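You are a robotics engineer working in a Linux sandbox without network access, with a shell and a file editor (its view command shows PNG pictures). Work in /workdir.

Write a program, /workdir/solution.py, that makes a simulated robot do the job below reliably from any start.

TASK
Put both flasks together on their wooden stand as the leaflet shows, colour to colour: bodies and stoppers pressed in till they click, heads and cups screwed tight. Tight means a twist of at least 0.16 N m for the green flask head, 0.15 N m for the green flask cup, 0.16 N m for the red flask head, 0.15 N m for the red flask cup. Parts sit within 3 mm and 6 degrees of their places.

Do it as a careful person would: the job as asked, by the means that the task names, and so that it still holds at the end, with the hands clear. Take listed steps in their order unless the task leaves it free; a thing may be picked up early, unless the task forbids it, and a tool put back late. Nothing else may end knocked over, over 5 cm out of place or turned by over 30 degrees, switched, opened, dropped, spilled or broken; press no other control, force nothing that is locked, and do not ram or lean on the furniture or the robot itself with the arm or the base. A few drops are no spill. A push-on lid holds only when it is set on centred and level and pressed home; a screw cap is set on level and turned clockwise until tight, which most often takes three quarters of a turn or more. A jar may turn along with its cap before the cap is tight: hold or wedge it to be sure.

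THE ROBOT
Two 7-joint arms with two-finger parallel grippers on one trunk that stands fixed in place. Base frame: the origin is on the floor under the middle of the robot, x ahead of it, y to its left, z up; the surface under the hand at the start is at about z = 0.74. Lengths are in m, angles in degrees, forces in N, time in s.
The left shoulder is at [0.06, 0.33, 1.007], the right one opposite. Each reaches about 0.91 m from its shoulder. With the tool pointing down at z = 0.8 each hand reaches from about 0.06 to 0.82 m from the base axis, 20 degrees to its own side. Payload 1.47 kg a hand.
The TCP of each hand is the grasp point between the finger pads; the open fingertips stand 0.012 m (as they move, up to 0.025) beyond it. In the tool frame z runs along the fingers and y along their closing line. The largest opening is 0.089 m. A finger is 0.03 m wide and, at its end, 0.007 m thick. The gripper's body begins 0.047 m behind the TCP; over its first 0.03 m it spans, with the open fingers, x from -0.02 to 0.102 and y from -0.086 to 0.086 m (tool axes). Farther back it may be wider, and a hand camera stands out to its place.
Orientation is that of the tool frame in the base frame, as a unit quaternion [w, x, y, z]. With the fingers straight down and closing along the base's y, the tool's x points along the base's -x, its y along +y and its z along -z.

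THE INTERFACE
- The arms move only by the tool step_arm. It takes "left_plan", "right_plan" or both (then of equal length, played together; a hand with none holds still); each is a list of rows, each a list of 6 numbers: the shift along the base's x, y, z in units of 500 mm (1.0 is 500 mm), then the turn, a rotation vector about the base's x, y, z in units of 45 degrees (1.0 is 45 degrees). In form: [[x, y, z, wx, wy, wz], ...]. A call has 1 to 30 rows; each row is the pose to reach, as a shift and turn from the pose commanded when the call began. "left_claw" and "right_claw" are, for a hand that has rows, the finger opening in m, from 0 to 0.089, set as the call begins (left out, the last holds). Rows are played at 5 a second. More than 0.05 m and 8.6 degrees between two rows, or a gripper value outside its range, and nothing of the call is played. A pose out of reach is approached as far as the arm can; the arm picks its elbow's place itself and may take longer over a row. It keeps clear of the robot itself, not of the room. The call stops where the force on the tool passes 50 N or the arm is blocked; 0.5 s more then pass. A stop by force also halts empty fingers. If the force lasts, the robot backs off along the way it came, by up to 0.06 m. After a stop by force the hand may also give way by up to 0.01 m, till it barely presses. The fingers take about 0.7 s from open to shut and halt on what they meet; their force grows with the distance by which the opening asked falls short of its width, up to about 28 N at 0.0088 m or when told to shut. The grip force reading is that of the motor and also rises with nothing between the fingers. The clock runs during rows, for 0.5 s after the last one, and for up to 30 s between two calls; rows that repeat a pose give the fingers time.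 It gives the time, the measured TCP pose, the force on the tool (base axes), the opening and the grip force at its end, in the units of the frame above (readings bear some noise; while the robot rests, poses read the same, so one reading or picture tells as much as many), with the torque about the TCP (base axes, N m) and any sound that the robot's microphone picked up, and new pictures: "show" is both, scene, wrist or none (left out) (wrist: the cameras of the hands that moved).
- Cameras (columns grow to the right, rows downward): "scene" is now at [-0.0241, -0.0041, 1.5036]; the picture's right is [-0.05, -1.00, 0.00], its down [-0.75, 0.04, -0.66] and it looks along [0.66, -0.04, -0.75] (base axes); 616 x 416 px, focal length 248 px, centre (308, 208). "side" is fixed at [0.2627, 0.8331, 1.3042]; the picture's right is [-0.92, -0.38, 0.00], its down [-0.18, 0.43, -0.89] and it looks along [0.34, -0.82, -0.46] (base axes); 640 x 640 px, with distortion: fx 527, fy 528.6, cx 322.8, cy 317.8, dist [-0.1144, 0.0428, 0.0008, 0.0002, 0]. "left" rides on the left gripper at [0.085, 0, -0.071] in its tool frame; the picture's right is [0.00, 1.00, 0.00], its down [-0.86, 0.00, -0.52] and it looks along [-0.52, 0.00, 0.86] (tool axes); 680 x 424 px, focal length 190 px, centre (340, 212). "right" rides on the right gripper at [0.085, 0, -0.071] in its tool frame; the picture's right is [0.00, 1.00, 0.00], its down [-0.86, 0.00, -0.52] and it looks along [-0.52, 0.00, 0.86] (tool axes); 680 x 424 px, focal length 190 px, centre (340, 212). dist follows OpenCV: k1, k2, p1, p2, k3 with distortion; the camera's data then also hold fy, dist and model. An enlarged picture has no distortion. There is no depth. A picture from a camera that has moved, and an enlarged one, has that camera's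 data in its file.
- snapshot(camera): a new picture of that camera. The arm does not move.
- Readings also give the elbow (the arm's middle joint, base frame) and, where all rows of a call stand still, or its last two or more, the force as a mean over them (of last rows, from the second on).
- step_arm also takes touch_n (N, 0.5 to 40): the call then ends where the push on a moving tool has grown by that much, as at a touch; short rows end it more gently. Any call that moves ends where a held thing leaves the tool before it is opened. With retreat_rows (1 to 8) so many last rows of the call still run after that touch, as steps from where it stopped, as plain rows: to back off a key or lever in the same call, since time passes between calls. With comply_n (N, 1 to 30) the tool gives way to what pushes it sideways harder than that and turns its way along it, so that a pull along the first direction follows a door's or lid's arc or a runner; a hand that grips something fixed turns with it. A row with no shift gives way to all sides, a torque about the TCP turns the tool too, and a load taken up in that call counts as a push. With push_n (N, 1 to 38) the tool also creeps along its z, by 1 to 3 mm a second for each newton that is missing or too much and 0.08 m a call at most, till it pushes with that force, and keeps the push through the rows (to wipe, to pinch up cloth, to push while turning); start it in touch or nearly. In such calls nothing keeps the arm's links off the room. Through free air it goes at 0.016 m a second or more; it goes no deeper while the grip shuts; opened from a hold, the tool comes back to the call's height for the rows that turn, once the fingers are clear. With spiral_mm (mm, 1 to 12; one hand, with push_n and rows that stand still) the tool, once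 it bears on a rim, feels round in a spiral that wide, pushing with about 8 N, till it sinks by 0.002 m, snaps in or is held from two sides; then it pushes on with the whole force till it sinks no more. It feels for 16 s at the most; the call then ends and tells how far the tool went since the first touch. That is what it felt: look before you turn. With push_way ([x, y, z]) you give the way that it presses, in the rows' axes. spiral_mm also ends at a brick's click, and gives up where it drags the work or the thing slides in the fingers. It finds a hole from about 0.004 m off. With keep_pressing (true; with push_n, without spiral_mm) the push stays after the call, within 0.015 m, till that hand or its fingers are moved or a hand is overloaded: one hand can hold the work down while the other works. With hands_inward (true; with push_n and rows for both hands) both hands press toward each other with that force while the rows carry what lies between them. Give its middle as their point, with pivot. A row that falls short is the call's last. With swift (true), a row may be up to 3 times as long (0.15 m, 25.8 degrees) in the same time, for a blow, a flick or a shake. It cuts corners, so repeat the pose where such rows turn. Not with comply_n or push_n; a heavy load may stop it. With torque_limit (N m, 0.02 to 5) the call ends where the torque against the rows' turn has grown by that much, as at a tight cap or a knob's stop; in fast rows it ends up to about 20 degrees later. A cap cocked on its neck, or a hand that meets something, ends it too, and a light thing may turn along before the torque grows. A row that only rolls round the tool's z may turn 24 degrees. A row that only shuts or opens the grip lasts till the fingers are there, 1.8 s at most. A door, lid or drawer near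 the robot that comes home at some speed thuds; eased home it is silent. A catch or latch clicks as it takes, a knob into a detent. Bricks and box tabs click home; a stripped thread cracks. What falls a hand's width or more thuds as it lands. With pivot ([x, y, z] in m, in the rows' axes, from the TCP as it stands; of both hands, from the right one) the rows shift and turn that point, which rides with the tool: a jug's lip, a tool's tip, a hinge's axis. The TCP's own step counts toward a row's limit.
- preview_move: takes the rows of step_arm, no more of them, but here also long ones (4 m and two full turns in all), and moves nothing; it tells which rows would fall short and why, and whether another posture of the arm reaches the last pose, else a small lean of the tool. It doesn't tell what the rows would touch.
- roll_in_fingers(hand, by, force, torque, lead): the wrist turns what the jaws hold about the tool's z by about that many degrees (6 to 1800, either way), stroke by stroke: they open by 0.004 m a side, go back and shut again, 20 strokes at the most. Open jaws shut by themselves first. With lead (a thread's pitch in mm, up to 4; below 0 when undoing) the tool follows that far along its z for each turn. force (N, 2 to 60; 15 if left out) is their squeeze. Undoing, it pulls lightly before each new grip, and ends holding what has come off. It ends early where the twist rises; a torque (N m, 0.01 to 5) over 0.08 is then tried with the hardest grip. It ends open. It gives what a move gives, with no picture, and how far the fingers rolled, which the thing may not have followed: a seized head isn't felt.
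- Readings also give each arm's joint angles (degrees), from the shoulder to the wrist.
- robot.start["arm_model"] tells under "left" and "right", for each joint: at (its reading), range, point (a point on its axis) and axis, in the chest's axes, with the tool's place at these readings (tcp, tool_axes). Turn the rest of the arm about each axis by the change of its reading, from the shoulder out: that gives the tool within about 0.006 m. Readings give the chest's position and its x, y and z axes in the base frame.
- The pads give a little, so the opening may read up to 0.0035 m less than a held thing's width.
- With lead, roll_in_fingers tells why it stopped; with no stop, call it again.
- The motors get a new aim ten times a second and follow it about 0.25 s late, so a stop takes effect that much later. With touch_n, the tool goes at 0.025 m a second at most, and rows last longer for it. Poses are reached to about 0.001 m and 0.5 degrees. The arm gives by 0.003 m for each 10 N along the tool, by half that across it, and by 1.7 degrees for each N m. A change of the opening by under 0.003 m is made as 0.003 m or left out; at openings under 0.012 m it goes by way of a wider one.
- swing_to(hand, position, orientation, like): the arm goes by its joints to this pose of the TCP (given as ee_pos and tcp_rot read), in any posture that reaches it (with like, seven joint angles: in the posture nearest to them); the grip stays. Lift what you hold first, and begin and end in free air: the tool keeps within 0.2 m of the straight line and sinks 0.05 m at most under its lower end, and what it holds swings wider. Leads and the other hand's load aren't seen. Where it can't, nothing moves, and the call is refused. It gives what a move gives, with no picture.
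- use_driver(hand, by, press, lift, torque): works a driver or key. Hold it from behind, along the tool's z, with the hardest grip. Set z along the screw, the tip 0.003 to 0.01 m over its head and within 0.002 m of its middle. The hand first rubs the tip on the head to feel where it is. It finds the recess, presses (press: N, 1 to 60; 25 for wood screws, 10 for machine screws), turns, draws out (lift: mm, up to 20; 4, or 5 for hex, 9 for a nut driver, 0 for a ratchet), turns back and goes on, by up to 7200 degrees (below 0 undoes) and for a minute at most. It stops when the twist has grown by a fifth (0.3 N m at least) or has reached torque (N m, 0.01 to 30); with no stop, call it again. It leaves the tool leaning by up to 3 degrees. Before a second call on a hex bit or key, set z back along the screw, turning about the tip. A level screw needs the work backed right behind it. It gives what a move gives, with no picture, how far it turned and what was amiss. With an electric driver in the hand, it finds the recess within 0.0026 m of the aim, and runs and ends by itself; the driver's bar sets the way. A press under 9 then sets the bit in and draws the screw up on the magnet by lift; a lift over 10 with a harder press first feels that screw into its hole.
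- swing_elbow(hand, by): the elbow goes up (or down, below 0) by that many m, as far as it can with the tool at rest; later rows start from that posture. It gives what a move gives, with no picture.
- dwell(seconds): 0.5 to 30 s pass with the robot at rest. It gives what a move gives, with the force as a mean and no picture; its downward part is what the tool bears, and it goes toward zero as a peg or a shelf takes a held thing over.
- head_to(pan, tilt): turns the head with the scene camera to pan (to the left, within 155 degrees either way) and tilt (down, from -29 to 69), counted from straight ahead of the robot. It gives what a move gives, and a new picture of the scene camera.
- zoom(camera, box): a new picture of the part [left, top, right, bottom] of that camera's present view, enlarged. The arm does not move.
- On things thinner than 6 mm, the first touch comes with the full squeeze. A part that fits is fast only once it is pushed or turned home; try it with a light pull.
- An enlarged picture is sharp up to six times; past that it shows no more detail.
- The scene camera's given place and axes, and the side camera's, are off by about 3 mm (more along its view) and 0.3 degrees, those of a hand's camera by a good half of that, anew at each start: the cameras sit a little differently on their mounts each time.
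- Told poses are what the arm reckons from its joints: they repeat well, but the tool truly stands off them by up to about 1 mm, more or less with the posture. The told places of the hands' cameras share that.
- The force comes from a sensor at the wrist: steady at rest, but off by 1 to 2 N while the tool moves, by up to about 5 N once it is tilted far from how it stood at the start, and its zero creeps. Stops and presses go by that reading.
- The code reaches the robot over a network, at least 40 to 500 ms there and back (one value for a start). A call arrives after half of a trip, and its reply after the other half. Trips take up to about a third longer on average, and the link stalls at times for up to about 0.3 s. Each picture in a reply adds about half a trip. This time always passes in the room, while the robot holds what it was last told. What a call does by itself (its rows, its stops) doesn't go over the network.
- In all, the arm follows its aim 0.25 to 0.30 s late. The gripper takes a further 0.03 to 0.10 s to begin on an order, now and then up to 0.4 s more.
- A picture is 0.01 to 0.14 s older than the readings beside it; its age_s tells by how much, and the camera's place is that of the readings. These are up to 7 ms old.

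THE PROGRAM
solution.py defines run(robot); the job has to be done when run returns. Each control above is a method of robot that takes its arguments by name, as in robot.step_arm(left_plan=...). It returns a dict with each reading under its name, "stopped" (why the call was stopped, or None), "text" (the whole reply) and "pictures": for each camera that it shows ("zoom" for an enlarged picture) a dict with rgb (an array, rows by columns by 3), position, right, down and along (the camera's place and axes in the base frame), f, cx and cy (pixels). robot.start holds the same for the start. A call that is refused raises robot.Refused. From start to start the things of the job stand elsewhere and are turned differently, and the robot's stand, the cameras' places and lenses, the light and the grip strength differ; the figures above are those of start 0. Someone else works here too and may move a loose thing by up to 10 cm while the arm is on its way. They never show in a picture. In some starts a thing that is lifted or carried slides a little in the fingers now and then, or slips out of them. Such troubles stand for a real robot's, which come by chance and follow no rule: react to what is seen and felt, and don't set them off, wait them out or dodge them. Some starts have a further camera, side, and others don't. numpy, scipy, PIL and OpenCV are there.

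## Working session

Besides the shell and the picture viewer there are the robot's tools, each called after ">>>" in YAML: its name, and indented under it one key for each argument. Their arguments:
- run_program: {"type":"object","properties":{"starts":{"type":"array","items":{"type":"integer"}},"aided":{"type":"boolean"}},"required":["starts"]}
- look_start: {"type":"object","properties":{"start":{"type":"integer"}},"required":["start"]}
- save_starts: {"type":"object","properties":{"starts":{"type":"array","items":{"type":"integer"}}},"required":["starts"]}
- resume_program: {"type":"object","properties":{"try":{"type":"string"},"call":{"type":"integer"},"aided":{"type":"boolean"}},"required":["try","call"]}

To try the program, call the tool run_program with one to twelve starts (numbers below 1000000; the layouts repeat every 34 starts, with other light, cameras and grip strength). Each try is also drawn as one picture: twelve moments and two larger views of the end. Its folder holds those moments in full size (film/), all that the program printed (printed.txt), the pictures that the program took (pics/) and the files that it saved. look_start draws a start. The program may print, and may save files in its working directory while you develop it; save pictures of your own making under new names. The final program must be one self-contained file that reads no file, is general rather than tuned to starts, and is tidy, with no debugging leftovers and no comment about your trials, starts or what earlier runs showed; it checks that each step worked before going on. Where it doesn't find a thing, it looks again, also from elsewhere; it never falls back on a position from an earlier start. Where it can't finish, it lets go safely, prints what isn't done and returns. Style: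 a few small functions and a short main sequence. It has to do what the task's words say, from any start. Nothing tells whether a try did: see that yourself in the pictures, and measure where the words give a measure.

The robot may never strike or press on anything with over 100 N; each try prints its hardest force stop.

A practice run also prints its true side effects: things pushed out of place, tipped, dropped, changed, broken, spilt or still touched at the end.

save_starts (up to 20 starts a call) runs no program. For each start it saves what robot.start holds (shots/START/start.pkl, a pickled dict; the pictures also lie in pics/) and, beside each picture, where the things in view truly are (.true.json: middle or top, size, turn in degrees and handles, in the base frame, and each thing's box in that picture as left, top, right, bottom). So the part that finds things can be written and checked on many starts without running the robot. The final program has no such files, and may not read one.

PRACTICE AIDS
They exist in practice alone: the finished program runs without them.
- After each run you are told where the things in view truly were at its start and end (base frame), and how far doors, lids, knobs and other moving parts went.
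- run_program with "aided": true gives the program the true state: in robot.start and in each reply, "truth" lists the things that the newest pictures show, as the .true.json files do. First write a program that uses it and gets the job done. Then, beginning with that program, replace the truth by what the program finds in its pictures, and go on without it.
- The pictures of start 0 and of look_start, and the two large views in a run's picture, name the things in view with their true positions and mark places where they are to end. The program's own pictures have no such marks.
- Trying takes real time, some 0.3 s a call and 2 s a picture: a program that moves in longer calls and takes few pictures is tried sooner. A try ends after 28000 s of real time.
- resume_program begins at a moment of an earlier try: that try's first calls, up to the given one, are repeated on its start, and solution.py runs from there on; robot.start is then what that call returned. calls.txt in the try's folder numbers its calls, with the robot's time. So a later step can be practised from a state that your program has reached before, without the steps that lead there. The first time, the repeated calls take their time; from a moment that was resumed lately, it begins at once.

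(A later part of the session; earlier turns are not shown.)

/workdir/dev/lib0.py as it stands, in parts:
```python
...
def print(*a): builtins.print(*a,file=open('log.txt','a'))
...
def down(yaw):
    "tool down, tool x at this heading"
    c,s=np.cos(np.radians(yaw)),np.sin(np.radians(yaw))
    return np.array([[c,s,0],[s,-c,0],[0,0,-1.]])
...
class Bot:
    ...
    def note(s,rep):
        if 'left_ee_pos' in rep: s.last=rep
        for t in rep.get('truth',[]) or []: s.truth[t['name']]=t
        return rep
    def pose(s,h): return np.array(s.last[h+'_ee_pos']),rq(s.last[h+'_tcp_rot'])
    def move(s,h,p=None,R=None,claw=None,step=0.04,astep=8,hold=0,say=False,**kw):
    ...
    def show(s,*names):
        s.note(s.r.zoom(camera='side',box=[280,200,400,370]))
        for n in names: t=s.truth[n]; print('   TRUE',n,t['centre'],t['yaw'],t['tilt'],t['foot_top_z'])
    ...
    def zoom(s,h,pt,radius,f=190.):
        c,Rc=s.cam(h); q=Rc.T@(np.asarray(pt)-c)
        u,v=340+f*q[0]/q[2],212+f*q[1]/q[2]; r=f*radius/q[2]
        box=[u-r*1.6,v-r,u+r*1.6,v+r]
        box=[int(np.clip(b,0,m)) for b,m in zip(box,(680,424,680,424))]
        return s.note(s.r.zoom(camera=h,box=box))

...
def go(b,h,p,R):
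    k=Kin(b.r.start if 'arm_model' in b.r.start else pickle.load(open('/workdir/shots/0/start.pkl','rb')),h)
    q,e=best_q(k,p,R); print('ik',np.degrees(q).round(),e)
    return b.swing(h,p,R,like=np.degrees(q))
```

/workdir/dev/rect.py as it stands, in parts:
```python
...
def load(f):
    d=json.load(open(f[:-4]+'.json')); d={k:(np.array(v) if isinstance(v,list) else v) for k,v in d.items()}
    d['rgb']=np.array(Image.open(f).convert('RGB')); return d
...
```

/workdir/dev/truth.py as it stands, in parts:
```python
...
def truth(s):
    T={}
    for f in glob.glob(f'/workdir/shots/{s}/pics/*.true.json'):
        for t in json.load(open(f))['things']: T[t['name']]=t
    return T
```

View /workdir/start0/pics/000_scene.png

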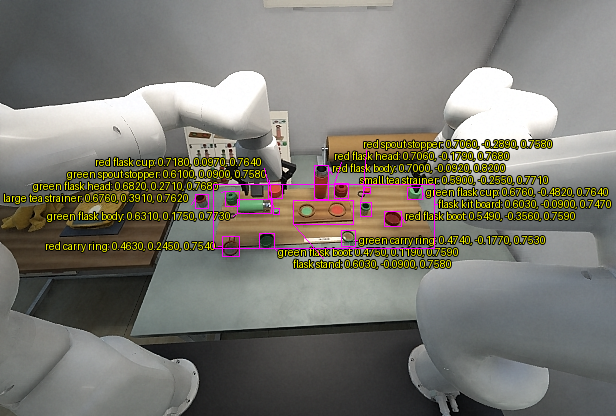

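```bash
cd /workdir; ls runs/006_start0/pics runs/008_start0/pics runs/010_start0 runs/005_start0/pics runs/007_start0/pics pics; cat runs/010_start0/log.txt | cut -c1-260 | head -70; cat dev/truth.py dev/rect.py dev/mont.py; python3 -c "
import json;d=json.load(open('shots/0/pics/000_scene.true.json'));print(json.dumps(d)[:4000])"
```

```text
pics:
m.png
m2.png
sides_0.png
sides_12.png
sides_24.png

runs/005_start0/pics:
000_left.json
000_left.png
000_right.json
000_right.png
000_scene.json
000_scene.png
000_side.json
000_side.png
002_scene.json
002_scene.png
003_zoom.json
003_zoom.png
004_zoom.json
004_zoom.png
005_zoom.json
005_zoom.png
006_zoom.json
006_zoom.png
007_zoom.json
007_zoom.png

runs/006_start0/pics:
000_left.json
000_left.png
000_right.json
000_right.png
000_scene.json
000_scene.png
000_side.json
000_side.png
001_left.json
001_left.png
001_scene.json
001_scene.png
002_zoom.json
002_zoom.png
004_zoom.json
004_zoom.png
007_zoom.json
007_zoom.png
009_zoom.json
009_zoom.png
012_zoom.json
012_zoom.png
014_zoom.json
014_zoom.png
016_zoom.json
016_zoom.png
021_zoom.json
021_zoom.png
023_zoom.json
023_zoom.png
026_zoom.json
026_zoom.png
028_zoom.json
028_zoom.png
031_zoom.json
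031_zoom.png

runs/007_start0/pics:
000_left.json
000_left.png
000_right.json
000_right.png
000_scene.json
000_scene.png
000_side.json
000_side.png
005_zoom.json
005_zoom.png
007_zoom.json
007_zoom.png
009_zoom.json
009_zoom.png
012_zoom.json
012_zoom.png
014_zoom.json
014_zoom.png
015_zoom.json
015_zoom.png
018_zoom.json
018_zoom.png
025_zoom.json
025_zoom.png
028_zoom.json
028_zoom.png
030_zoom.json
030_zoom.png
042_zoom.json
042_zoom.png
045_zoom.json
045_zoom.png
047_zoom.json
047_zoom.png
059_zoom.json
059_zoom.png
062_zoom.json
062_zoom.png
064_zoom.json
064_zoom.png
076_zoom.json
076_zoom.png
079_zoom.json
079_zoom.png
082_zoom.json
082_zoom.png
093_zoom.json
093_zoom.png
096_zoom.json
096_zoom.png
099_zoom.json
099_zoom.png

runs/008_start0/pics:
000_left.json
000_left.png
000_right.json
000_right.png
000_scene.json
000_scene.png
000_side.json
000_side.png
005_zoom.json
005_zoom.png
007_zoom.json
007_zoom.png
010_zoom.json
010_zoom.png
012_zoom.json
012_zoom.png
015_zoom.json
015_zoom.png
016_zoom.json
016_zoom.png
018_zoom.json
018_zoom.png
025_zoom.json
025_zoom.png
030_zoom.json
030_zoom.png
033_zoom.json
033_zoom.png
044_zoom.json
044_zoom.png
049_zoom.json
049_zoom.png
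052_zoom.json
052_zoom.png
064_zoom.json
064_zoom.png
069_zoom.json
069_zoom.png
072_zoom.json
072_zoom.png
083_zoom.json
083_zoom.png
088_zoom.json
088_zoom.png
090_zoom.json
090_zoom.png
102_zoom.json
102_zoom.png
107_zoom.json
107_zoom.png
109_zoom.json
109_zoom.png
116_scene.json
116_scene.png

runs/010_start0:
calls.txt
film
film.png
log.txt
pics
printed.txt
solution.py
ik [  4. -16.   0. 128.   0.  68.   4.] 2.990257666480187e-16
swing left t 3.9 [0.4497, 0.3001, 1.0005] [4.2, -16.3, 0.1, 128.2, 0.1, 68.1, 4.1] None
ik [ -2.  -7.  -0. 119.  -0.  68.  -3.] 2.749384842507759e-16
swing right t 7.8 [0.5, -0.3498, 1.0001] [-7.0, -6.8, 4.0, 118.9, 0.8, 67.8, -3.1] None
right t 9.5 -> [ 0.5486 -0.3556  0.868 ] err mm [-0.4  0.4 -0.8] deg 0.26 F [-0.1, 0.0, -0.1] T [-0.01, -0.01, 0.0] w 0.0739 0.1 stop None J [-6.7, 10.8, 3.9, 121.0, -1.3, 48.2, -1.9]
right t 10.8 -> [ 0.5491 -0.3568  0.7994] err mm [ 0.1 -0.8  0.6] deg 0.54 F [0.2, 0.1, 0.3] T [-0.01, 0.04, 0.0] w 0.0739 0.1 stop None J [-2.5, 18.5, -0.6, 123.4, 0.0, 38.4, -3.4]
right t 12.3 -> [ 0.5492 -0.3561  0.779 ] err mm [ 0.2 -0.1  0.2] deg 0.47 F [0.0, 0.0, 0.0] T [0.0, 0.0, 0.01] w 0.0739 0.2 stop None J [-2.8, 20.9, -0.3, 124.3, 0.8, 34.6, -3.5]
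right t 14.0 -> [ 0.5492 -0.3562  0.7791] err mm [ 0.  -0.1  0.1] deg 0.11 F [0.0, -0.1, 0.2] T [0.01, 0.0, 0.0] w 0.0 21.5 stop None J [-2.8, 20.8, -0.4, 124.3, 0.7, 34.6, -3.5]
      >> left_mean force: [0.52, 0.24, 0.17]
      >> right_mean force: [-0.04, -0.14, 0.15]
right t 15.0 -> [ 0.5486 -0.3562  0.8586] err mm [-0.4 -0.2 -0.2] deg 0.00 F [0.2, -0.3, 0.1] T [0.04, 0.04, 0.01] w 0.0 21.7 stop None J [-2.7, 11.4, -0.5, 121.9, 0.5, 46.4, -3.3]
right t 16.9 -> [ 0.6041 -0.15    0.8291] err mm [ 1.1  0.  -0.7] deg 0.26 F [0.3, -0.3, 0.4] T [0.02, 0.03, 0.0] w 0.0 21.8 stop None J [15.8, 28.8, 2.9, 101.5, -1.8, 50.0, 39.5]
right t 18.0 -> [ 0.6022 -0.149   0.8059] err mm [-0.8  1.   1.1] deg 0.08 F [-0.2, 0.2, 0.1] T [-0.02, -0.02, 0.0] w 0.0 21.8 stop None J [16.0, 30.5, 2.8, 103.1, -2.0, 46.3, 39.7]
right t 19.9 -> [ 0.6027 -0.1507  0.7855] err mm [-0.3 -0.7  0.7] deg 0.08 F [0.1, 0.1, 0.4] T [-0.02, 0.01, 0.0] w 0.0 21.0 stop stopped in row 1 (right hand): the force on the tool changed by as much as was asked; the commanded pose now lies on the row's lin
      >> stopped in row 1 (right hand): the force on the tool changed by as much as was asked; the commanded pose now lies on the row's line, as far along as the tool got
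bottom at 0.7556669398914446
right t 21.6 -> [ 0.6031 -0.15    0.7858] err mm [0.4 0.7 0.3] deg 0.11 F [-0.2, -0.1, 0.7] T [0.0, -0.01, 0.0] w 0.0717 0.1 stop None J [16.0, 32.7, 2.6, 103.3, -2.1, 44.0, 39.7]
      >> left_mean force: [0.31, 0.02, -0.05]
      >> right_mean force: [-0.15, -0.05, 0.48]
right t 22.9 -> [ 0.6031 -0.1499  0.8792] err mm [ 0.1  0.1 -0.8] deg 0.11 F [-0.2, -0.1, 0.2] T [-0.01, -0.02, -0.01] w 0.0717 0.1 stop None J [15.8, 24.3, 2.9, 99.5, -1.5, 56.1, 39.2]
   TRUE red flask boot [0.551, -0.439, 0.759] -125.0 0 [0.749, 0.769]
   TRUE flask stand [0.603, -0.091, 0.758] -90.0 0 [0.749, 0.768]
right t 24.8 -> [ 0.6022 -0.1507  1.0001] err mm [-0.8 -0.7  0.1] deg 0.00 F [-0.1, 0.0, 0.1] T [0.0, -0.01, 0.0] w 0.0717 0.0 stop None J [15.7, 18.9, 3.1, 87.2, -1.0, 73.9, 38.9]
right t 27.0 -> [ 0.7008 -0.0919  0.9613] err mm [ 0.8  0.1 -0.7] deg 0.27 F [-0.3, 0.1, -0.6] T [-0.01, -0.04, -0.01] w 0.0675 0.0 stop None J [21.4, 51.5, -2.5, 41.4, 1.9, 87.3, 79.6]
right t 28.3 -> [ 0.6997 -0.0918  0.8931] err mm [-0.3  0.2  1.1] deg 0.15 F [-0.2, 0.0, 0.6] T [0.0, -0.02, 0.0] w 0.0675 0.1 stop None J [21.8, 49.2, -2.6, 56.6, 2.0, 74.2, 79.5]
right t 29.9 -> [ 0.7    -0.0917  0.8714] err mm [ 0.   0.3 -0.6] deg 0.15 F [0.0, 0.1, 0.1] T [-0.01, 0.0, 0.01] w 0.0675 0.1 stop None J [21.9, 49.9, -2.6, 59.0, 2.1, 71.2, 79.4]
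right t 31.7 -> [ 0.7    -0.0918  0.8718] err mm [ 0.  -0.1  0.4] deg 0.36 F [0.2, 0.1, 0.2] T [-0.01, 0.01, 0.0] w 0.0528 27.8 stop None J [21.9, 49.9, -2.7, 58.9, 2.1, 71.3, 79.8]
      >> left_mean force: [0.04, -0.13, 0.15]
      >> right_mean force: [0.04, 0.04, 0.21]
right t 33.1 -> [ 0.7002 -0.093   0.9529] err mm [ 0.2 -1.   0.9] deg 0.32 F [0.0, 0.0, -0.8] T [-0.02, -0.01, 0.0] w 0.0528 28.1 stop None J [21.6, 49.7, -2.8, 46.0, 2.1, 84.1, 79.9]
right t 35.0 -> [ 0.6087 -0.1452  0.879 ] err mm [ 5.7  4.8 17. ] deg 2.69 F [2.7, 3.0, 18.3] T [0.69, -0.35, -0.02] w 0.0547 27.3 stop None J [15.1, 24.0, 3.7, 100.7, -0.7, 52.8, 38.8]
right t 36.3 -> [ 0.6082 -0.1446  0.8637] err mm [ 5.2  5.4 31.7] deg 2.13 F [-0.5, -0.7, 2.6] T [-0.07, 0.2, 0.03] w 0.0528 28.1 stop stopped in row 2 (right hand): the force on the tool passed its limit at 50 N (the readings are from after the stop); the com
      >> stops so far: 1, the hardest at 50 N
      >> stopped in row 2 (right hand): the force on the tool passed its limit at 50 N (the readings are from after the stop); the commanded pose is now the measured one
right t 37.4 -> [ 0.6081 -0.1451  0.8636] err mm [ 5.1  4.9 66.6] deg 2.24 F [0.3, 0.4, 0.4] T [0.0, -0.04, 0.02] w 0.0528 27.9 stop stopped in row 1 (right hand): the force on the tool changed by as much as was asked; the commanded pose now lies on the row's 
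      >> stops so far: 1, the hardest at 50 N
      >> stopped in row 1 (right hand): the force on the tool changed by as much as was asked; the commanded pose now lies on the row's line, as far along as the tool got
bottom at 0.8216288541592549
right t 39.5 -> [ 0.61   -0.1442  0.8636] err mm [1.9 0.9 0. ] deg 0.23 F [-4.5, -0.4, 9.9] T [-0.13, 0.2, -0.06] w 0.0528 27.9 stop None J [15.3, 25.8, 3.6, 100.5, -1.1, 51.8, 38.8]
      >> left_mean force: [0.26, -0.13, 0.06]
      >> right_mean force: [-3.36, -0.78, 7.71]
      >> stops so far: 1, the hardest at 50 N
bottom at 0.8216288541592549
right t 41.6 -> [ 0.6107 -0.1439  0.8635] err mm [ 0.7  0.3 -0.1] deg 0.41 F [-3.4, -1.6, 16.0] T [-0.14, 0.15, 0.0] w 0.0528 27.8 stop None J [15.3, 25.8, 3.6, 100.8, -1.1, 51.2, 38.7]
      >> left_mean force: [0.26, -0.15, 0.08]
      >> right_mean force: [-5.14, -1.45, 16.65]
      >> stops so far: 1, the hardest at 50 N
bottom at 0.8215288541592549
right t 43.7 -> [ 0.6124 -0.1434  0.8636] err mm [1.7 0.5 0.1] deg 0.11 F [-7.5, -2.8, 27.9] T [-0.21, 0.43, 0.0] w 0.0528 28.5 stop None J [15.3, 26.1, 3.6, 100.4, -1.2, 51.3, 38.8]
      >> left_mean force: [0.26, -0.16, 0.06]
      >> right_mean force: [-7.52, -2.64, 26.85]
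      >> stops so far: 1, the hardest at 50 N
bottom at 0.8216288541592549
right t 45.8 -> [ 0.6137 -0.143   0.8636] err mm [1.3 0.4 0. ] deg 0.16 F [-10.4, -3.1, 36.6] T [-0.28, 0.6, -0.03] w 0.0528 28.3 stop None J [15.4, 26.3, 3.5, 100.1, -1.4, 51.3, 39.0]
      >> left_mean force: [0.24, -0.14, 0.03]
      >> right_mean force: [-10.41, -3.29, 35.21]
      >> stops so far: 1, the hardest at 50 N
bottom at 0.8216288541592549
right t 47.9 -> [ 0.614  -0.1432  0.8637] err mm [ 0.3 -0.2  0.1] deg 0.11 F [0.0, -0.1, 0.3] T [0.03, 0.0, 0.02] w 0.0717 0.0 stop None J [15.6, 26.1, 3.4, 100.2, -1.5, 51.3, 39.1]
      >> left_mean force: [0.14, -0.15, 0.14]
      >> right_mean force: [0.09, -0.11, 0.41]
      >> stops so far: 1, the hardest at 50 N
right t 49.4 -> [ 0.5981 -0.1515  0.9737] err mm [ -4.9  -1.5 -26.3] deg 0.70 F [-0.1, 0.1, -0.1] T [-0.02, -0.01, 0.0] w 0.0717 0.1 stop None J [14.9, 17.1, 3.7, 94.4, -0.4, 66.7, 38.1]
      >> stops so far: 1, the hardest at 50 N
   TRUE red flask body [0.604, -0.151, 0.836] 37.0 14 [0.759, 0.913]
   TRUE red flask boot [0.551, -0.439, 0.759] -125.0 0 [0.749, 0.769]
   TRUE flask stand [0.604, -0.091, 0.758] -90.0 0 [0.749, 0.768]
right t 51.8 -> [ 0.4999 -0.3495  0.9999] err mm [-0.1  0.5 -0.1] deg 0.53 F [-0.4, 0.0, 0.0] T [-0.01, -0.05, 0.0] w 0.0717 0.1 stop None J [2.4, -6.9, -4.9, 119.1, -0.2, 67.5, -2.3]
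      >> stops so far: 1, the hardest at 50 N
import json,glob,pickle
def truth(s):
    T={}
    for f in glob.glob(f'/workdir/shots/{s}/pics/*.true.json'):
        for t in json.load(open(f))['things']: T[t['name']]=t
    return T
import numpy as np, json, cv2
from PIL import Image
def load(f):
    d=json.load(open(f[:-4]+'.json')); d={k:(np.array(v) if isinstance(v,list) else v) for k,v in d.items()}
    d['rgb']=np.array(Image.open(f).convert('RGB')); return d
def proj(d,P):
    q=P-d['position']; z=q@d['along']
    return np.stack([d['cx']+d['f']*(q@d['right'])/z,d['cy']+d['f']*(q@d['down'])/z],-1)
def rect(f,o,ex,ey,xr,yr,s=8,grid=10,gain=1.0):
    d=load(f); X,Y=np.meshgrid(np.arange(xr[0]*s,xr[1]*s)/s,np.arange(yr[1]*s,yr[0]*s,-1)/s)
    P=np.array(o)+X[...,None]*np.array(ex)/1000+Y[...,None]*np.array(ey)/1000
    uv=(proj(d,P)-0.5).astype(np.float32); im=cv2.remap(d['rgb'],uv[...,0],uv[...,1],cv2.INTER_CUBIC)
    im=(255*np.clip(im/255.,0,1)**(1/gain)).astype(np.uint8)
    ov=im.copy()
    for x in range(int(np.ceil(xr[0]/grid))*grid,xr[1],grid):
        u=int((x-xr[0])*s); cv2.line(ov,(u,0),(u,im.shape[0]),(255,255,0),1); cv2.putText(im,str(x),(u+2,12),0,0.4,(255,255,0))
    for y in range(int(np.ceil(yr[0]/grid))*grid,yr[1],grid):
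        v=int((yr[1]-y)*s); cv2.line(ov,(0,v),(im.shape[1],v),(255,255,0),1); cv2.putText(im,str(y),(2,v-2),0,0.4,(255,255,0))
    return cv2.addWeighted(im,0.75,ov,0.25,0)
def grid(ims,cols,out):
    h=max(i.shape[0] for i in ims);w=max(i.shape[1] for i in ims)
    M=np.zeros((h*((len(ims)+cols-1)//cols),w*cols,3),np.uint8)
    for k,i in enumerate(ims): M[(k//cols)*h:(k//cols)*h+i.shape[0],(k%cols)*w:(k%cols)*w+i.shape[1]]=i
    Image.fromarray(M).save(out)
import sys,glob
from PIL import Image, ImageDraw
def mont(files,out,cols=2,scale=1.0):
    ims=[Image.open(f).convert('RGB') for f in files]
    w=int(max(i.size[0] for i in ims)*scale);h=int(max(i.size[1] for i in ims)*scale)
    M=Image.new('RGB',(w*cols,h*((len(ims)+cols-1)//cols)))
    for k,(i,f) in enumerate(zip(ims,files)):
        i=i.resize((int(i.size[0]*scale),int(i.size[1]*scale)),Image.LANCZOS); ImageDraw.Draw(i).text((3,3),f.split('/')[-1],fill=(255,255,0))
        M.paste(i,((k%cols)*w,(k//cols)*h))
    M.save(out)
if __name__=='__main__': mont(sys.argv[4:],sys.argv[1],int(sys.argv[2]),float(sys.argv[3]))
{"time_s": 0.0, "things": [{"name": "green flask boot", "centre": [0.475, 0.119, 0.759], "size": [0.054, 0.054, 0.02], "yaw": -178.0, "tilt": 0, "foot_top_z": [0.749, 0.769], "box": [259, 233, 274, 248]}, {"name": "green carry ring", "centre": [0.474, -0.177, 0.753], "size": [0.065, 0.048, 0.009], "yaw": -163.0, "tilt": 0, "foot_top_z": [0.749, 0.758], "box": [341, 230, 355, 246]}, {"name": "small tea strainer", "centre": [0.59, -0.255, 0.771], "size": [0.037, 0.037, 0.044], "yaw": -94.0, "tilt": 0, "foot_top_z": [0.749, 0.793], "box": [360, 202, 371, 216]}, {"name": "red flask boot", "centre": [0.549, -0.356, 0.759], "size": [0.06, 0.06, 0.02], "yaw": -126.0, "tilt": 0, "foot_top_z": [0.749, 0.769],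 "box": [384, 211, 401, 226]}, {"name": "red carry ring", "centre": [0.463, 0.245, 0.754], "size": [0.071, 0.054, 0.009], "yaw": -3.0, "tilt": 15, "foot_top_z": [0.74, 0.768], "box": [222, 236, 239, 256]}, {"name": "large tea strainer", "centre": [0.676, 0.391, 0.762], "size": [0.043, 0.043, 0.044], "yaw": -140.0, "tilt": 0, "foot_top_z": [0.74, 0.784], "box": [195, 194, 208, 208]}, {"name": "green flask body", "centre": [0.631, 0.175, 0.773], "size": [0.048, 0.048, 0.124], "yaw": -76.0, "tilt": 90, "foot_top_z": [0.749, 0.797], "box": [237, 199, 271, 213]}, {"name": "green flask head", "centre": [0.682, 0.271, 0.768], "size": [0.048, 0.048, 0.038], "yaw": -123.0, "tilt": 0, "foot_top_z": [0.749, 0.787], "box": [225, 191, 239, 206]}, {"name": "green spout stopper", "centre": [0.61, 0.09, 0.758], "size": [0.022, 0.021, 0.018], "yaw": 104.0, "tilt": 0, "foot_top_z": [0.749, 0.767], "box": [273, 208, 279, 214]}, {"name": "green flask cup", "centre": [0.676, -0.482, 0.764], "size": [0.048, 0.048, 0.03], "yaw": 57.0, "tilt": 0, "foot_top_z": [0.749, 0.779], "box": [407, 187, 422, 199]}, {"name": "red flask body", "centre": [0.7, -0.092, 0.82], "size": [0.054, 0.054, 0.142], "yaw": -4.0, "tilt": 0, "foot_top_z": [0.749, 0.891], "box": [314, 165, 328, 199]}, {"name": "red flask head", "centre": [0.706, -0.179, 0.768], "size": [0.054, 0.054, 0.038], "yaw": -25.0, "tilt": 0, "foot_top_z": [0.749, 0.787], "box": [334, 183, 348, 198]}, {"name": "red spout stopper", "centre": [0.706, -0.289, 0.758], "size": [0.028, 0.027, 0.018], "yaw": 31.0, "tilt": 0, "foot_top_z": [0.749, 0.767], "box": [363, 187, 370, 193]}, {"name": "red flask cup", "centre": [0.718, 0.097, 0.764], "size": [0.054, 0.054, 0.03], "yaw": 119.0, "tilt": 0, "foot_top_z": [0.749, 0.779], "box": [268, 184, 282, 198]},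 {"name": "flask stand", "centre": [0.603, -0.09, 0.758], "size": [0.23, 0.104, 0.019], "yaw": -90.0, "tilt": 0, "foot_top_z": [0.749, 0.768], "box": [293, 200, 353, 224]}, {"name": "flask kit board", "centre": [0.603, -0.09, 0.747], "size": [0.8, 0.28, 0.014], "yaw": -90.0, "tilt": 0, "foot_top_z": [0.74, 0.754], "box": [213, 184, 434, 248]}]}
```

```bash
cd /workdir; tail -12 runs/010_start0/calls.txt | cut -c1-400; ls runs/010_start0/pics; for f in runs/010_start0/pics/03*.json; do echo $f; cat $f | tr -d '\n ' | cut -c1-300; echo; done; python3 dev/mont.py pics/m.png 2 0.9 runs/005_start0/pics/00[3-6]_zoom.png
```

```text
25 35.1 s zoom
26 36.3 s step_arm
27 37.4 s step_arm
28 39.5 s step_arm
29 41.6 s step_arm
30 43.7 s step_arm
31 45.8 s step_arm
32 47.9 s step_arm
33 49.4 s step_arm
34 49.6 s zoom
35 49.8 s zoom
36 51.8 s step_arm
000_left.json
000_left.png
000_right.json
000_right.png
000_scene.json
000_scene.png
000_side.json
000_side.png
005_right.json
005_right.png
012_zoom.json
012_zoom.png
018_zoom.json
018_zoom.png
019_zoom.json
019_zoom.png
023_right.json
023_right.png
030_zoom.json
030_zoom.png
041_zoom.json
041_zoom.png
042_zoom.json
042_zoom.png
runs/010_start0/pics/030_zoom.json
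{"position":[0.6857,-0.1745,0.9527],"right":[-0.3377,-0.9404,-0.0405],"down":[-0.8243,0.2746,0.4951],"along":[-0.4544,0.2006,-0.8679],"f":525.2,"cx":312.3,"cy":213.4,"age_s":0.03}
```

View /workdir/pics/m.png

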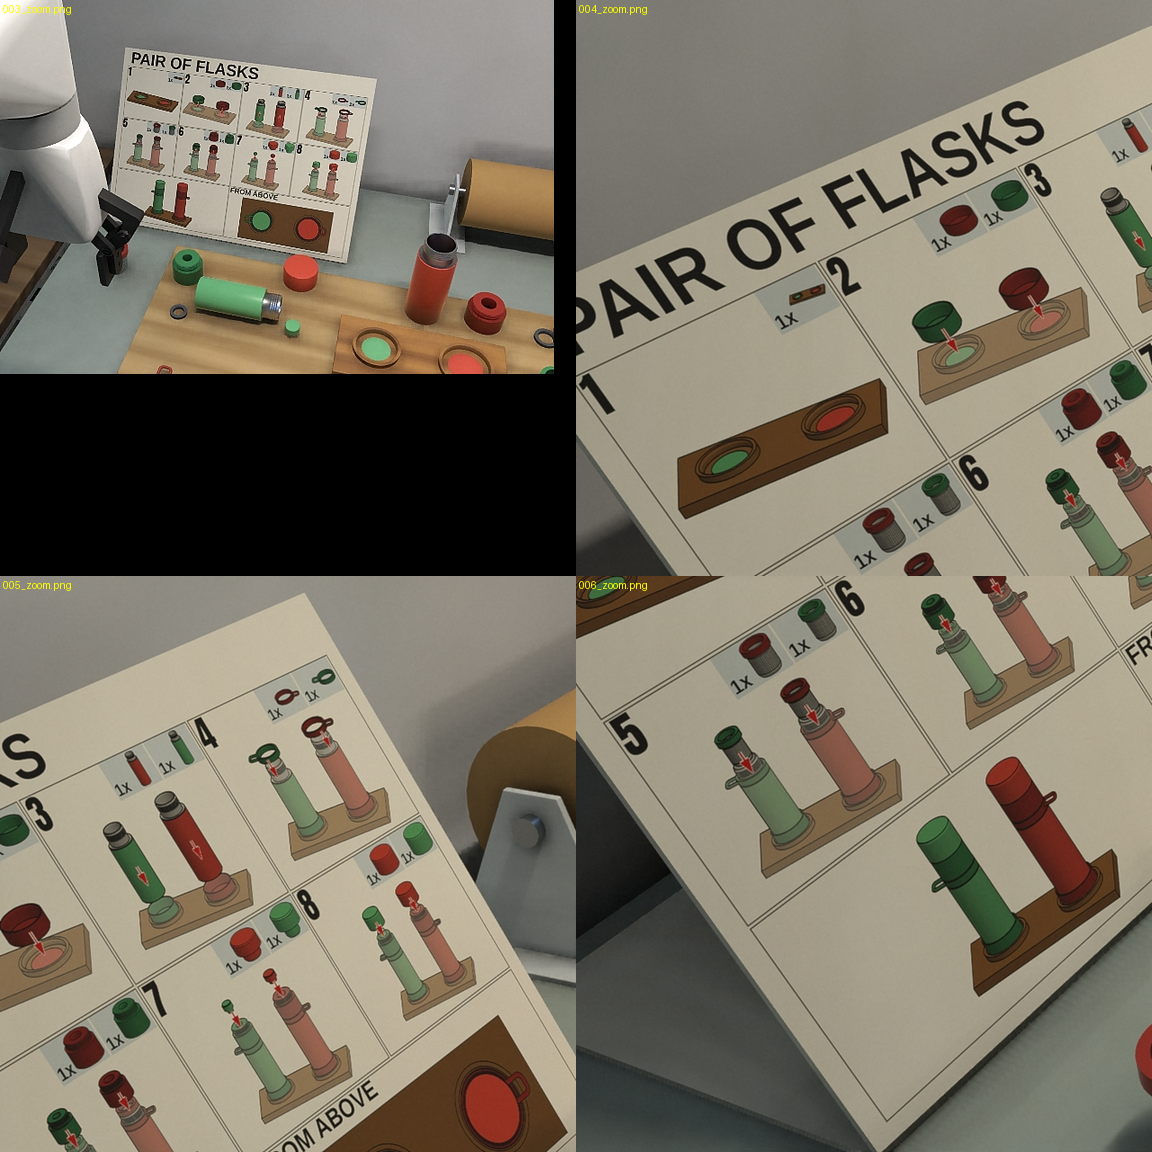

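```bash
cd /workdir; cat > dev/lib1.py <<'EOF'
from lib0 import *
def tip(w): return 0.012+np.sqrt(0.055**2-(0.0355-(0.089-w)/2)**2)-0.042
class B(Bot):
    def T(s,n): return np.array(s.truth[n]['centre'])
    def fresh(s):
        s.note(s.r.zoom(camera='scene',box=[150,100,470,316]))
    def to(s,h,p,R=None,**kw):
        s.move(h,p,R,hold=1,**kw)
    def tell(s,*names):
        for n in names: t=s.truth[n]; print('   TRUE',n,t['centre'],t['yaw'],t['tilt'],t['foot_top_z'])
    def pick(s,h,n,w,below_top,yaw,lift=0.08,off=(0,0),zmin=0.751):
        for k in range(3):
            s.note(s.r.snapshot(camera=h)); P=s.T(n)+[off[0],off[1],0]; top=s.truth[n]['foot_top_z'][1]
            z=max(top-below_top,zmin)+tip(w)
            s.to(h,[P[0],P[1],top+0.06],down(yaw),claw=min(0.089,w+0.016))
            s.to(h,[P[0],P[1],top+0.03],down(yaw))
            s.note(s.r.snapshot(camera=h))
            if np.linalg.norm(s.T(n)[:2]+off-P[:2])>0.002: s.to(h,[P[0],P[1],top+0.17]); continue
            s.move(h,[P[0],P[1],z],down(yaw),touch_n=5)
            s.move(h,claw=0.0,hold=1)
            if s.last[h+'_gripper_width']>0.008: break
            s.to(h,[P[0],P[1],top+0.1],claw=w+0.016)
        d=s.pose(h)[0][2]-s.truth[n]['foot_top_z'][0]
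        s.to(h,[P[0],P[1],z+lift]); s.tell(n); print('d',d)
        return d
EOF
cat > solution.py <<'EOF'
import sys,os,time; sys.path.insert(0,'/workdir/dev')
from lib1 import *
def run(robot):
    b=B(robot)
    seat=b.T('flask stand')[:2]+[0,-0.06]
    def S(z): return np.r_[seat,z]
    go(b,'left',[0.45,0.3,1.0],down(0)); go(b,'right',[0.5,-0.35,1.0],down(0))
    h='right'
    d=b.pick(h,'red flask boot',0.06,0.010,0)
    b.to(h,S(0.80+d),down(-20)); b.zoom(h,S(0.78),0.05)
    b.to(h,S(0.775+d),down(-20))
    b.move(h,S(0.755+d),down(-20),touch_n=4); print('bottom at',b.pose(h)[0][2]-d)
    b.move(h,claw=0.072,hold=1); b.to(h,S(0.88)); b.zoom(h,S(0.77),0.05); b.tell('red flask boot','flask stand')
    b.to(h,[0.6,-0.15,0.97])
    d=b.pick(h,'red flask body',0.054,0.04,-60,lift=0.06)
    b.to(h,S(0.81+d),down(-20)); b.zoom(h,S(0.80),0.07)
    b.to(h,S(0.79+d),down(-20))
    b.move(h,S(0.755+d),down(-20),touch_n=4); print('bottom at',b.pose(h)[0][2]-d); b.tell('red flask body')
    for f in (10,20,30,38):
        b.move(h,push_n=f,hold=8); print('bottom at',b.pose(h)[0][2]-d); b.tell('red flask body')
    b.move(h,claw=0.072,hold=1); b.to(h,S(0.97)); b.zoom(h,S(0.90),0.04); b.show('red flask body','red flask boot','flask stand')
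    b.to(h,[0.5,-0.35,1.0],down(0))
    h='left'
    d=b.pick(h,'large tea strainer',0.043,0.02,0)
    b.to(h,[0.40,-0.0,0.76+d],down(0)); b.move(h,[0.40,-0.0,0.735+d],touch_n=3); b.move(h,claw=0.06,hold=1); b.to(h,[0.4,0,0.9])
    d=b.pick(h,'red flask cup',0.054,0.02,20)
    b.to(h,[0.35,-0.09,0.82+d],down(0)); b.to(h,[0.35,-0.09,0.75+d],down(0)); b.move(h,[0.35,-0.09,0.735+d],touch_n=3); b.move(h,claw=0.07,hold=1); b.to(h,[0.35,-0.09,0.9])
    b.to(h,[0.463,0.245,0.9]); b.zoom(h,b.T('red carry ring'),0.05); b.tell('red carry ring')
EOF
```

```text
(no output)
```

>>> run_program:
  starts: [0]
  aided: true

```text
start 0: the program ran to its end; ended at 94 s after 62 calls; force stops 0; side effects: none; picture: runs/011_start0/film.png
truly, at the start (base frame, m): green flask boot middle [0.475, 0.119, 0.759], turned -178.0 degrees; green carry ring middle [0.474, -0.177, 0.753], turned -163.0 degrees; small tea strainer middle [0.59, -0.255, 0.771], turned -94.0 degrees; red flask boot middle [0.549, -0.356, 0.759], turned -126.0 degrees; red carry ring middle [0.463, 0.245, 0.754], turned -3.0 degrees; large tea strainer middle [0.676, 0.391, 0.762], turned -140.0 degrees; green flask body middle [0.631, 0.175, 0.773], turned -76.0 degrees; green flask head middle [0.682, 0.271, 0.768], turned -123.0 degrees; green spout stopper middle [0.61, 0.09, 0.758], turned 104.0 degrees; green flask cup middle [0.676, -0.482, 0.764], turned 57.0 degrees; red flask body middle [0.7, -0.092, 0.82], turned -4.0 degrees; red flask head middle [0.706, -0.179, 0.768], turned -25.0 degrees; red spout stopper middle [0.706, -0.289, 0.758], turned 31.0 degrees; red flask cup middle [0.718, 0.097, 0.764], turned 119.0 degrees; flask stand middle [0.603, -0.09, 0.758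], turned -90.0 degrees; flask kit board middle [0.603, -0.09, 0.747], turned -90.0 degrees
truly, at the end (base frame, m): green flask boot middle [0.475, 0.119, 0.759], turned -178.0 degrees; green carry ring middle [0.474, -0.177, 0.753], turned -163.0 degrees; small tea strainer middle [0.59, -0.255, 0.771], turned -94.0 degrees; red flask boot middle [0.605, -0.149, 0.771], turned -145.0 degrees; red carry ring middle [0.463, 0.245, 0.754], turned -3.0 degrees; large tea strainer middle [0.399, 0.0, 0.762], turned -139.0 degrees; green flask body middle [0.644, 0.175, 0.773], turned 0.0 degrees; green flask head middle [0.682, 0.271, 0.768], turned -123.0 degrees; green spout stopper middle [0.61, 0.09, 0.758], turned 105.0 degrees; green flask cup middle [0.676, -0.482, 0.764], turned 57.0 degrees; red flask body middle [0.605, -0.149, 0.835], turned 36.0 degrees; red flask head middle [0.706, -0.179, 0.768], turned -24.0 degrees; red spout stopper middle [0.706, -0.289, 0.758], turned 31.0 degrees; red flask cup middle [0.35, -0.091, 0.755], turned 100.0 degrees; flask stand middle [0.604, -0.09, 0.758], turned -90.0 degrees; flask kit board middle [0.603, -0.09, 0.747], turned -90.0 degrees
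```

```bash
cd /workdir; cat runs/011_start0/log.txt | grep -v 'left_mean' | sed 's/ J \[.*//' | cut -c1-250 | head -75; ls runs/011_start0/pics | grep png;  python3 dev/mont.py pics/m.png 2 1 runs/011_start0/pics/*zoom.png
```

```text
ik [  4. -16.   0. 128.   0.  68.   4.] 2.990257666480187e-16
swing left t 3.9 [0.4501, 0.3001, 1.0005] [4.2, -16.3, 0.1, 128.2, 0.1, 68.0, 4.4] None
ik [ -2.  -7.  -0. 119.  -0.  68.  -3.] 2.749384842507759e-16
swing right t 7.8 [0.5003, -0.3501, 1.0] [-5.3, -6.8, 2.6, 119.0, 0.3, 67.7, -3.1] None
right t 9.9 -> [ 0.5485 -0.3558  0.8287] err mm [-0.5  0.2 -0.3] deg 0.41 F [0.2, 0.1, 0.3] T [-0.01, 0.03, 0.0] w 0.0762 0.0 stop None
right t 11.0 -> [ 0.5488 -0.3559  0.7989] err mm [-0.2  0.1 -0.1] deg 0.23 F [-0.2, -0.1, 0.0] T [-0.01, -0.02, 0.01] w 0.0762 0.1 stop None
right t 12.6 -> [ 0.5491 -0.3561  0.7795] err mm [ 0.1 -0.1 -0.3] deg 0.36 F [0.0, 0.3, 0.2] T [-0.04, 0.0, 0.01] w 0.0762 0.1 stop None
right t 14.5 -> [ 0.5492 -0.3558  0.7798] err mm [0.1 0.3 0.3] deg 0.11 F [0.2, 0.2, 0.2] T [-0.02, 0.02, 0.0] w 0.0592 27.9 stop None
      >> right_mean force: [0.04, 0.14, 0.22]
right t 16.0 -> [ 0.5492 -0.3565  0.8606] err mm [ 0.2 -0.5  0.8] deg 0.00 F [-0.1, 0.1, -0.3] T [-0.01, -0.01, 0.0] w 0.0592 27.5 stop None
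   TRUE red flask boot [0.549, -0.356, 0.84] -126.0 0 [0.83, 0.85]
d 0.03080000000000005
right t 18.2 -> [ 0.603  -0.1495  0.8303] err mm [ 0.   0.5 -0.5] deg 0.51 F [-0.2, 0.1, 0.0] T [-0.01, -0.01, 0.0] w 0.0592 27.7 stop None
right t 19.5 -> [ 0.6028 -0.1505  0.8053] err mm [-0.2 -0.5 -0.5] deg 0.44 F [0.0, -0.1, 0.1] T [0.01, 0.01, 0.0] w 0.0592 27.8 stop None
right t 21.1 -> [ 0.603  -0.1498  0.792 ] err mm [0.  0.2 6.2] deg 0.30 F [-0.1, -0.3, 0.8] T [0.02, -0.01, 0.0] w 0.0592 27.8 stop stopped in row 1 (right hand): the force on the tool changed by as much as was asked; the commanded pose now lies on t
      >> stopped in row 1 (right hand): the force on the tool changed by as much as was asked; the commanded pose now lies on the row's line, as far along as the tool got
bottom at 0.7612
right t 22.4 -> [ 0.6031 -0.1498  0.792 ] err mm [0.1 0.  0. ] deg 0.00 F [-0.1, -0.2, 0.3] T [0.02, -0.03, 0.0] w 0.0723 0.1 stop None
      >> right_mean force: [-0.03, -0.09, 0.31]
right t 23.8 -> [ 0.6032 -0.15    0.8809] err mm [0.2 0.  0.9] deg 0.00 F [0.1, 0.0, 0.3] T [0.0, 0.02, 0.0] w 0.0723 0.0 stop None
   TRUE red flask boot [0.603, -0.15, 0.771] -146.0 0 [0.761, 0.781]
   TRUE flask stand [0.603, -0.09, 0.758] -90.0 0 [0.749, 0.768]
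right t 25.5 -> [ 0.5998 -0.1504  0.9689] err mm [-0.2 -0.4 -1.1] deg 0.00 F [-0.1, -0.1, 0.1] T [0.02, -0.01, 0.0] w 0.0723 0.0 stop None
right t 27.8 -> [ 0.7    -0.0916  0.9509] err mm [ 0.   0.4 -0.1] deg 0.36 F [-0.1, -0.1, -0.1] T [0.01, -0.02, 0.0] w 0.0691 0.0 stop None
right t 29.1 -> [ 0.6998 -0.0924  0.921 ] err mm [-0.2 -0.4  0. ] deg 0.41 F [-0.2, 0.2, 0.0] T [-0.03, -0.03, 0.0] w 0.0691 0.0 stop None
right t 31.9 -> [ 0.7001 -0.0921  0.8734] err mm [ 0.1 -0.1  0.4] deg 0.36 F [-0.1, 0.1, 0.3] T [-0.02, -0.02, 0.0] w 0.0691 0.0 stop None
right t 33.4 -> [ 0.7001 -0.0921  0.8733] err mm [ 0.   0.  -0.1] deg 0.00 F [0.1, 0.1, 0.3] T [-0.01, 0.0, 0.0] w 0.0528 27.8 stop None
      >> right_mean force: [0.02, 0.08, 0.25]
right t 34.6 -> [ 0.7005 -0.0918  0.9326] err mm [ 0.5  0.2 -0.4] deg 0.00 F [0.0, -0.1, -1.2] T [0.01, -0.01, 0.0] w 0.0528 27.9 stop None
   TRUE red flask body [0.7, -0.092, 0.879] -4.0 0 [0.808, 0.95]
d 0.12429999999999997
right t 36.7 -> [ 0.602  -0.1499  0.9347] err mm [-1.   0.1  0.4] deg 0.17 F [-0.1, 0.0, -1.1] T [-0.01, -0.02, 0.0] w 0.0528 28.1 stop None
right t 38.0 -> [ 0.6033 -0.1499  0.9139] err mm [ 0.3  0.1 -0.4] deg 0.23 F [-0.2, 0.0, -1.1] T [-0.01, -0.02, 0.0] w 0.0528 28.0 stop None
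right t 40.0 -> [ 0.6034 -0.1502  0.8897] err mm [ 0.4 -0.2 10.4] deg 0.35 F [0.2, -0.2, 0.6] T [-0.06, -0.04, 0.0] w 0.0528 28.0 stop stopped in row 1 (right hand): the force on the tool changed by as much as was asked; the commanded pose now lies o
      >> stopped in row 1 (right hand): the force on the tool changed by as much as was asked; the commanded pose now lies on the row's line, as far along as the tool got
bottom at 0.7654000000000001
   TRUE red flask body [0.603, -0.15, 0.836] 36.0 1 [0.765, 0.908]
right t 42.5 -> [ 0.6041 -0.15    0.8896] err mm [ 0.7  0.2 -0.1] deg 0.16 F [-1.1, -0.9, 8.6] T [-0.23, 0.17, 0.0] w 0.0528 28.0 stop None
      >> right_mean force: [-1.32, -0.72, 7.51]
bottom at 0.7653
   TRUE red flask body [0.604, -0.15, 0.836] 36.0 0 [0.765, 0.907]
right t 45.0 -> [ 0.6068 -0.1492  0.8881] err mm [ 2.7  0.8 -1.5] deg 0.68 F [-1.6, -1.5, 18.1] T [-0.11, 0.14, 0.0] w 0.0528 27.9 stop None
      >> right_mean force: [-1.92, -1.54, 16.48]
bottom at 0.7638
   TRUE red flask body [0.606, -0.149, 0.836] 36.0 1 [0.764, 0.908]
right t 47.5 -> [ 0.6073 -0.15    0.869 ] err mm [  0.5  -0.8 -19.1] deg 0.17 F [-3.1, -3.3, 21.3] T [-0.17, 0.21, 0.05] w 0.0528 27.5 stop None
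      >> right_mean force: [-3.24, -2.78, 20.52]
      >> heard: snap
bottom at 0.7447
   TRUE red flask body [0.605, -0.149, 0.835] 36.0 0 [0.763, 0.906]
right t 50.0 -> [ 0.6085 -0.1499  0.8594] err mm [ 1.2  0.1 -9.6] deg 0.29 F [-8.8, -5.6, 37.1] T [-0.21, 0.6, 0.08] w 0.0528 28.3 stop None
      >> right_mean force: [-6.88, -4.91, 31.8]
bottom at 0.7351000000000001
   TRUE red flask body [0.605, -0.149, 0.835] 36.0 1 [0.763, 0.906]
right t 52.5 -> [ 0.6085 -0.1504  0.86  ] err mm [ 0.  -0.5  0.6] deg 0.16 F [0.0, 0.0, 0.3] T [0.0, 0.01, 0.01] w 0.0717 0.0 stop None
      >> right_mean force: [-0.14, -0.1, 0.45]
right t 54.0 -> [ 0.5976 -0.1496  0.9435] err mm [ -5.4   0.4 -26.5] deg 0.57 F [0.0, 0.0, 0.0] T [0.0, -0.01, 0.0] w 0.0717 0.1 stop None
   TRUE red flask body [0.605, -0.149, 0.835] 36.0 0 [0.764, 0.906]
   TRUE red flask boot [0.605, -0.149, 0.771] -145.0 0 [0.761, 0.781]
   TRUE flask stand [0.604, -0.09, 0.758] -90.0 0 [0.749, 0.768]
right t 56.5 -> [ 0.4998 -0.3503  1.0002] err mm [-0.2 -0.3  0.2] deg 0.28 F [0.0, -0.1, 0.1] T [0.02, 0.0, 0.0] w 0.0717 0.1 stop None
left t 59.3 -> [0.6763 0.391  0.8439] err mm [ 0.3  0.  -0.1] deg 0.20 F [-0.4, 0.1, 0.2] T [-0.02, -0.07, 0.0] w 0.0589 0.1 stop None
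left t 60.4 -> [0.6754 0.391  0.8135] err mm [-0.6  0.  -0.5] deg 0.11 F [-0.2, 0.3, -0.1] T [-0.06, -0.02, 0.01] w 0.0589 0.0 stop None
left t 62.4 -> [0.6763 0.3909 0.7881] err mm [ 0.3 -0.1  0.5] deg 0.36 F [0.1, 0.1, -0.1] T [-0.01, 0.01, -0.01] w 0.0589 0.0 stop None
left t 63.9 -> [0.6759 0.3911 0.7881] err mm [-0.4  0.2  0. ] deg 0.16 F [0.2, 0.1, -0.2] T [-0.01, 0.03, 0.0] w 0.0419 27.5 stop None
      >> right_mean force: [-0.05, -0.05, 0.21]
left t 65.2 -> [0.6766 0.3909 0.8682] err mm [ 0.6 -0.1  0.6] deg 0.00 F [-0.2, -0.1, -0.1] T [0.02, -0.04, -0.01] w 0.0419 27.9 stop None
   TRUE large tea strainer [0.676, 0.39, 0.842] -140.0 0 [0.82, 0.864]
d 0.04810000000000003
left t 68.7 -> [ 3.998e-01 -4.000e-04  8.080e-01] err mm [-0.2 -0.4 -0.1] deg 0.53 F [0.4, 0.2, -0.2] T [-0.02, 0.06, 0.0] w 0.0419 27.5 stop None
left t 70.5 -> [4.002e-01 2.000e-04 7.881e-01] err mm [0.2 0.2 5. ] deg 0.20 F [0.0, 0.1, 0.6] T [-0.01, 0.0, 0.0] w 0.0419 27.3 stop stopped in row 1 (left hand): the force on the tool changed by as much as was asked; the commanded pose now lies on 
      >> stopped in row 1 (left hand): the force on the tool changed by as much as was asked; the commanded pose now lies on the row's line, as far along as the tool got
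left t 71.7 -> [4.002e-01 2.000e-04 7.880e-01] err mm [ 0.   0.  -0.1] deg 0.16 F [0.1, -0.2, 0.0] T [0.04, 0.02, 0.01] w 0.0595 0.0 stop None
      >> right_mean force: [-0.2, -0.03, 0.17]
left t 73.2 -> [3.998e-01 4.000e-04 9.004e-01] err mm [-0.2  0.4  0.4] deg 0.16 F [0.4, -0.2, -0.2] T [0.03, 0.06, 0.0] w 0.0595 0.1 stop None
000_left.png
000_right.png
000_scene.png
000_side.png
004_right.png
007_right.png
013_zoom.png
019_zoom.png
022_right.png
025_right.png
031_zoom.png
043_zoom.png
044_zoom.png
046_left.png
050_left.png
060_left.png
064_left.png
077_zoom.png
```

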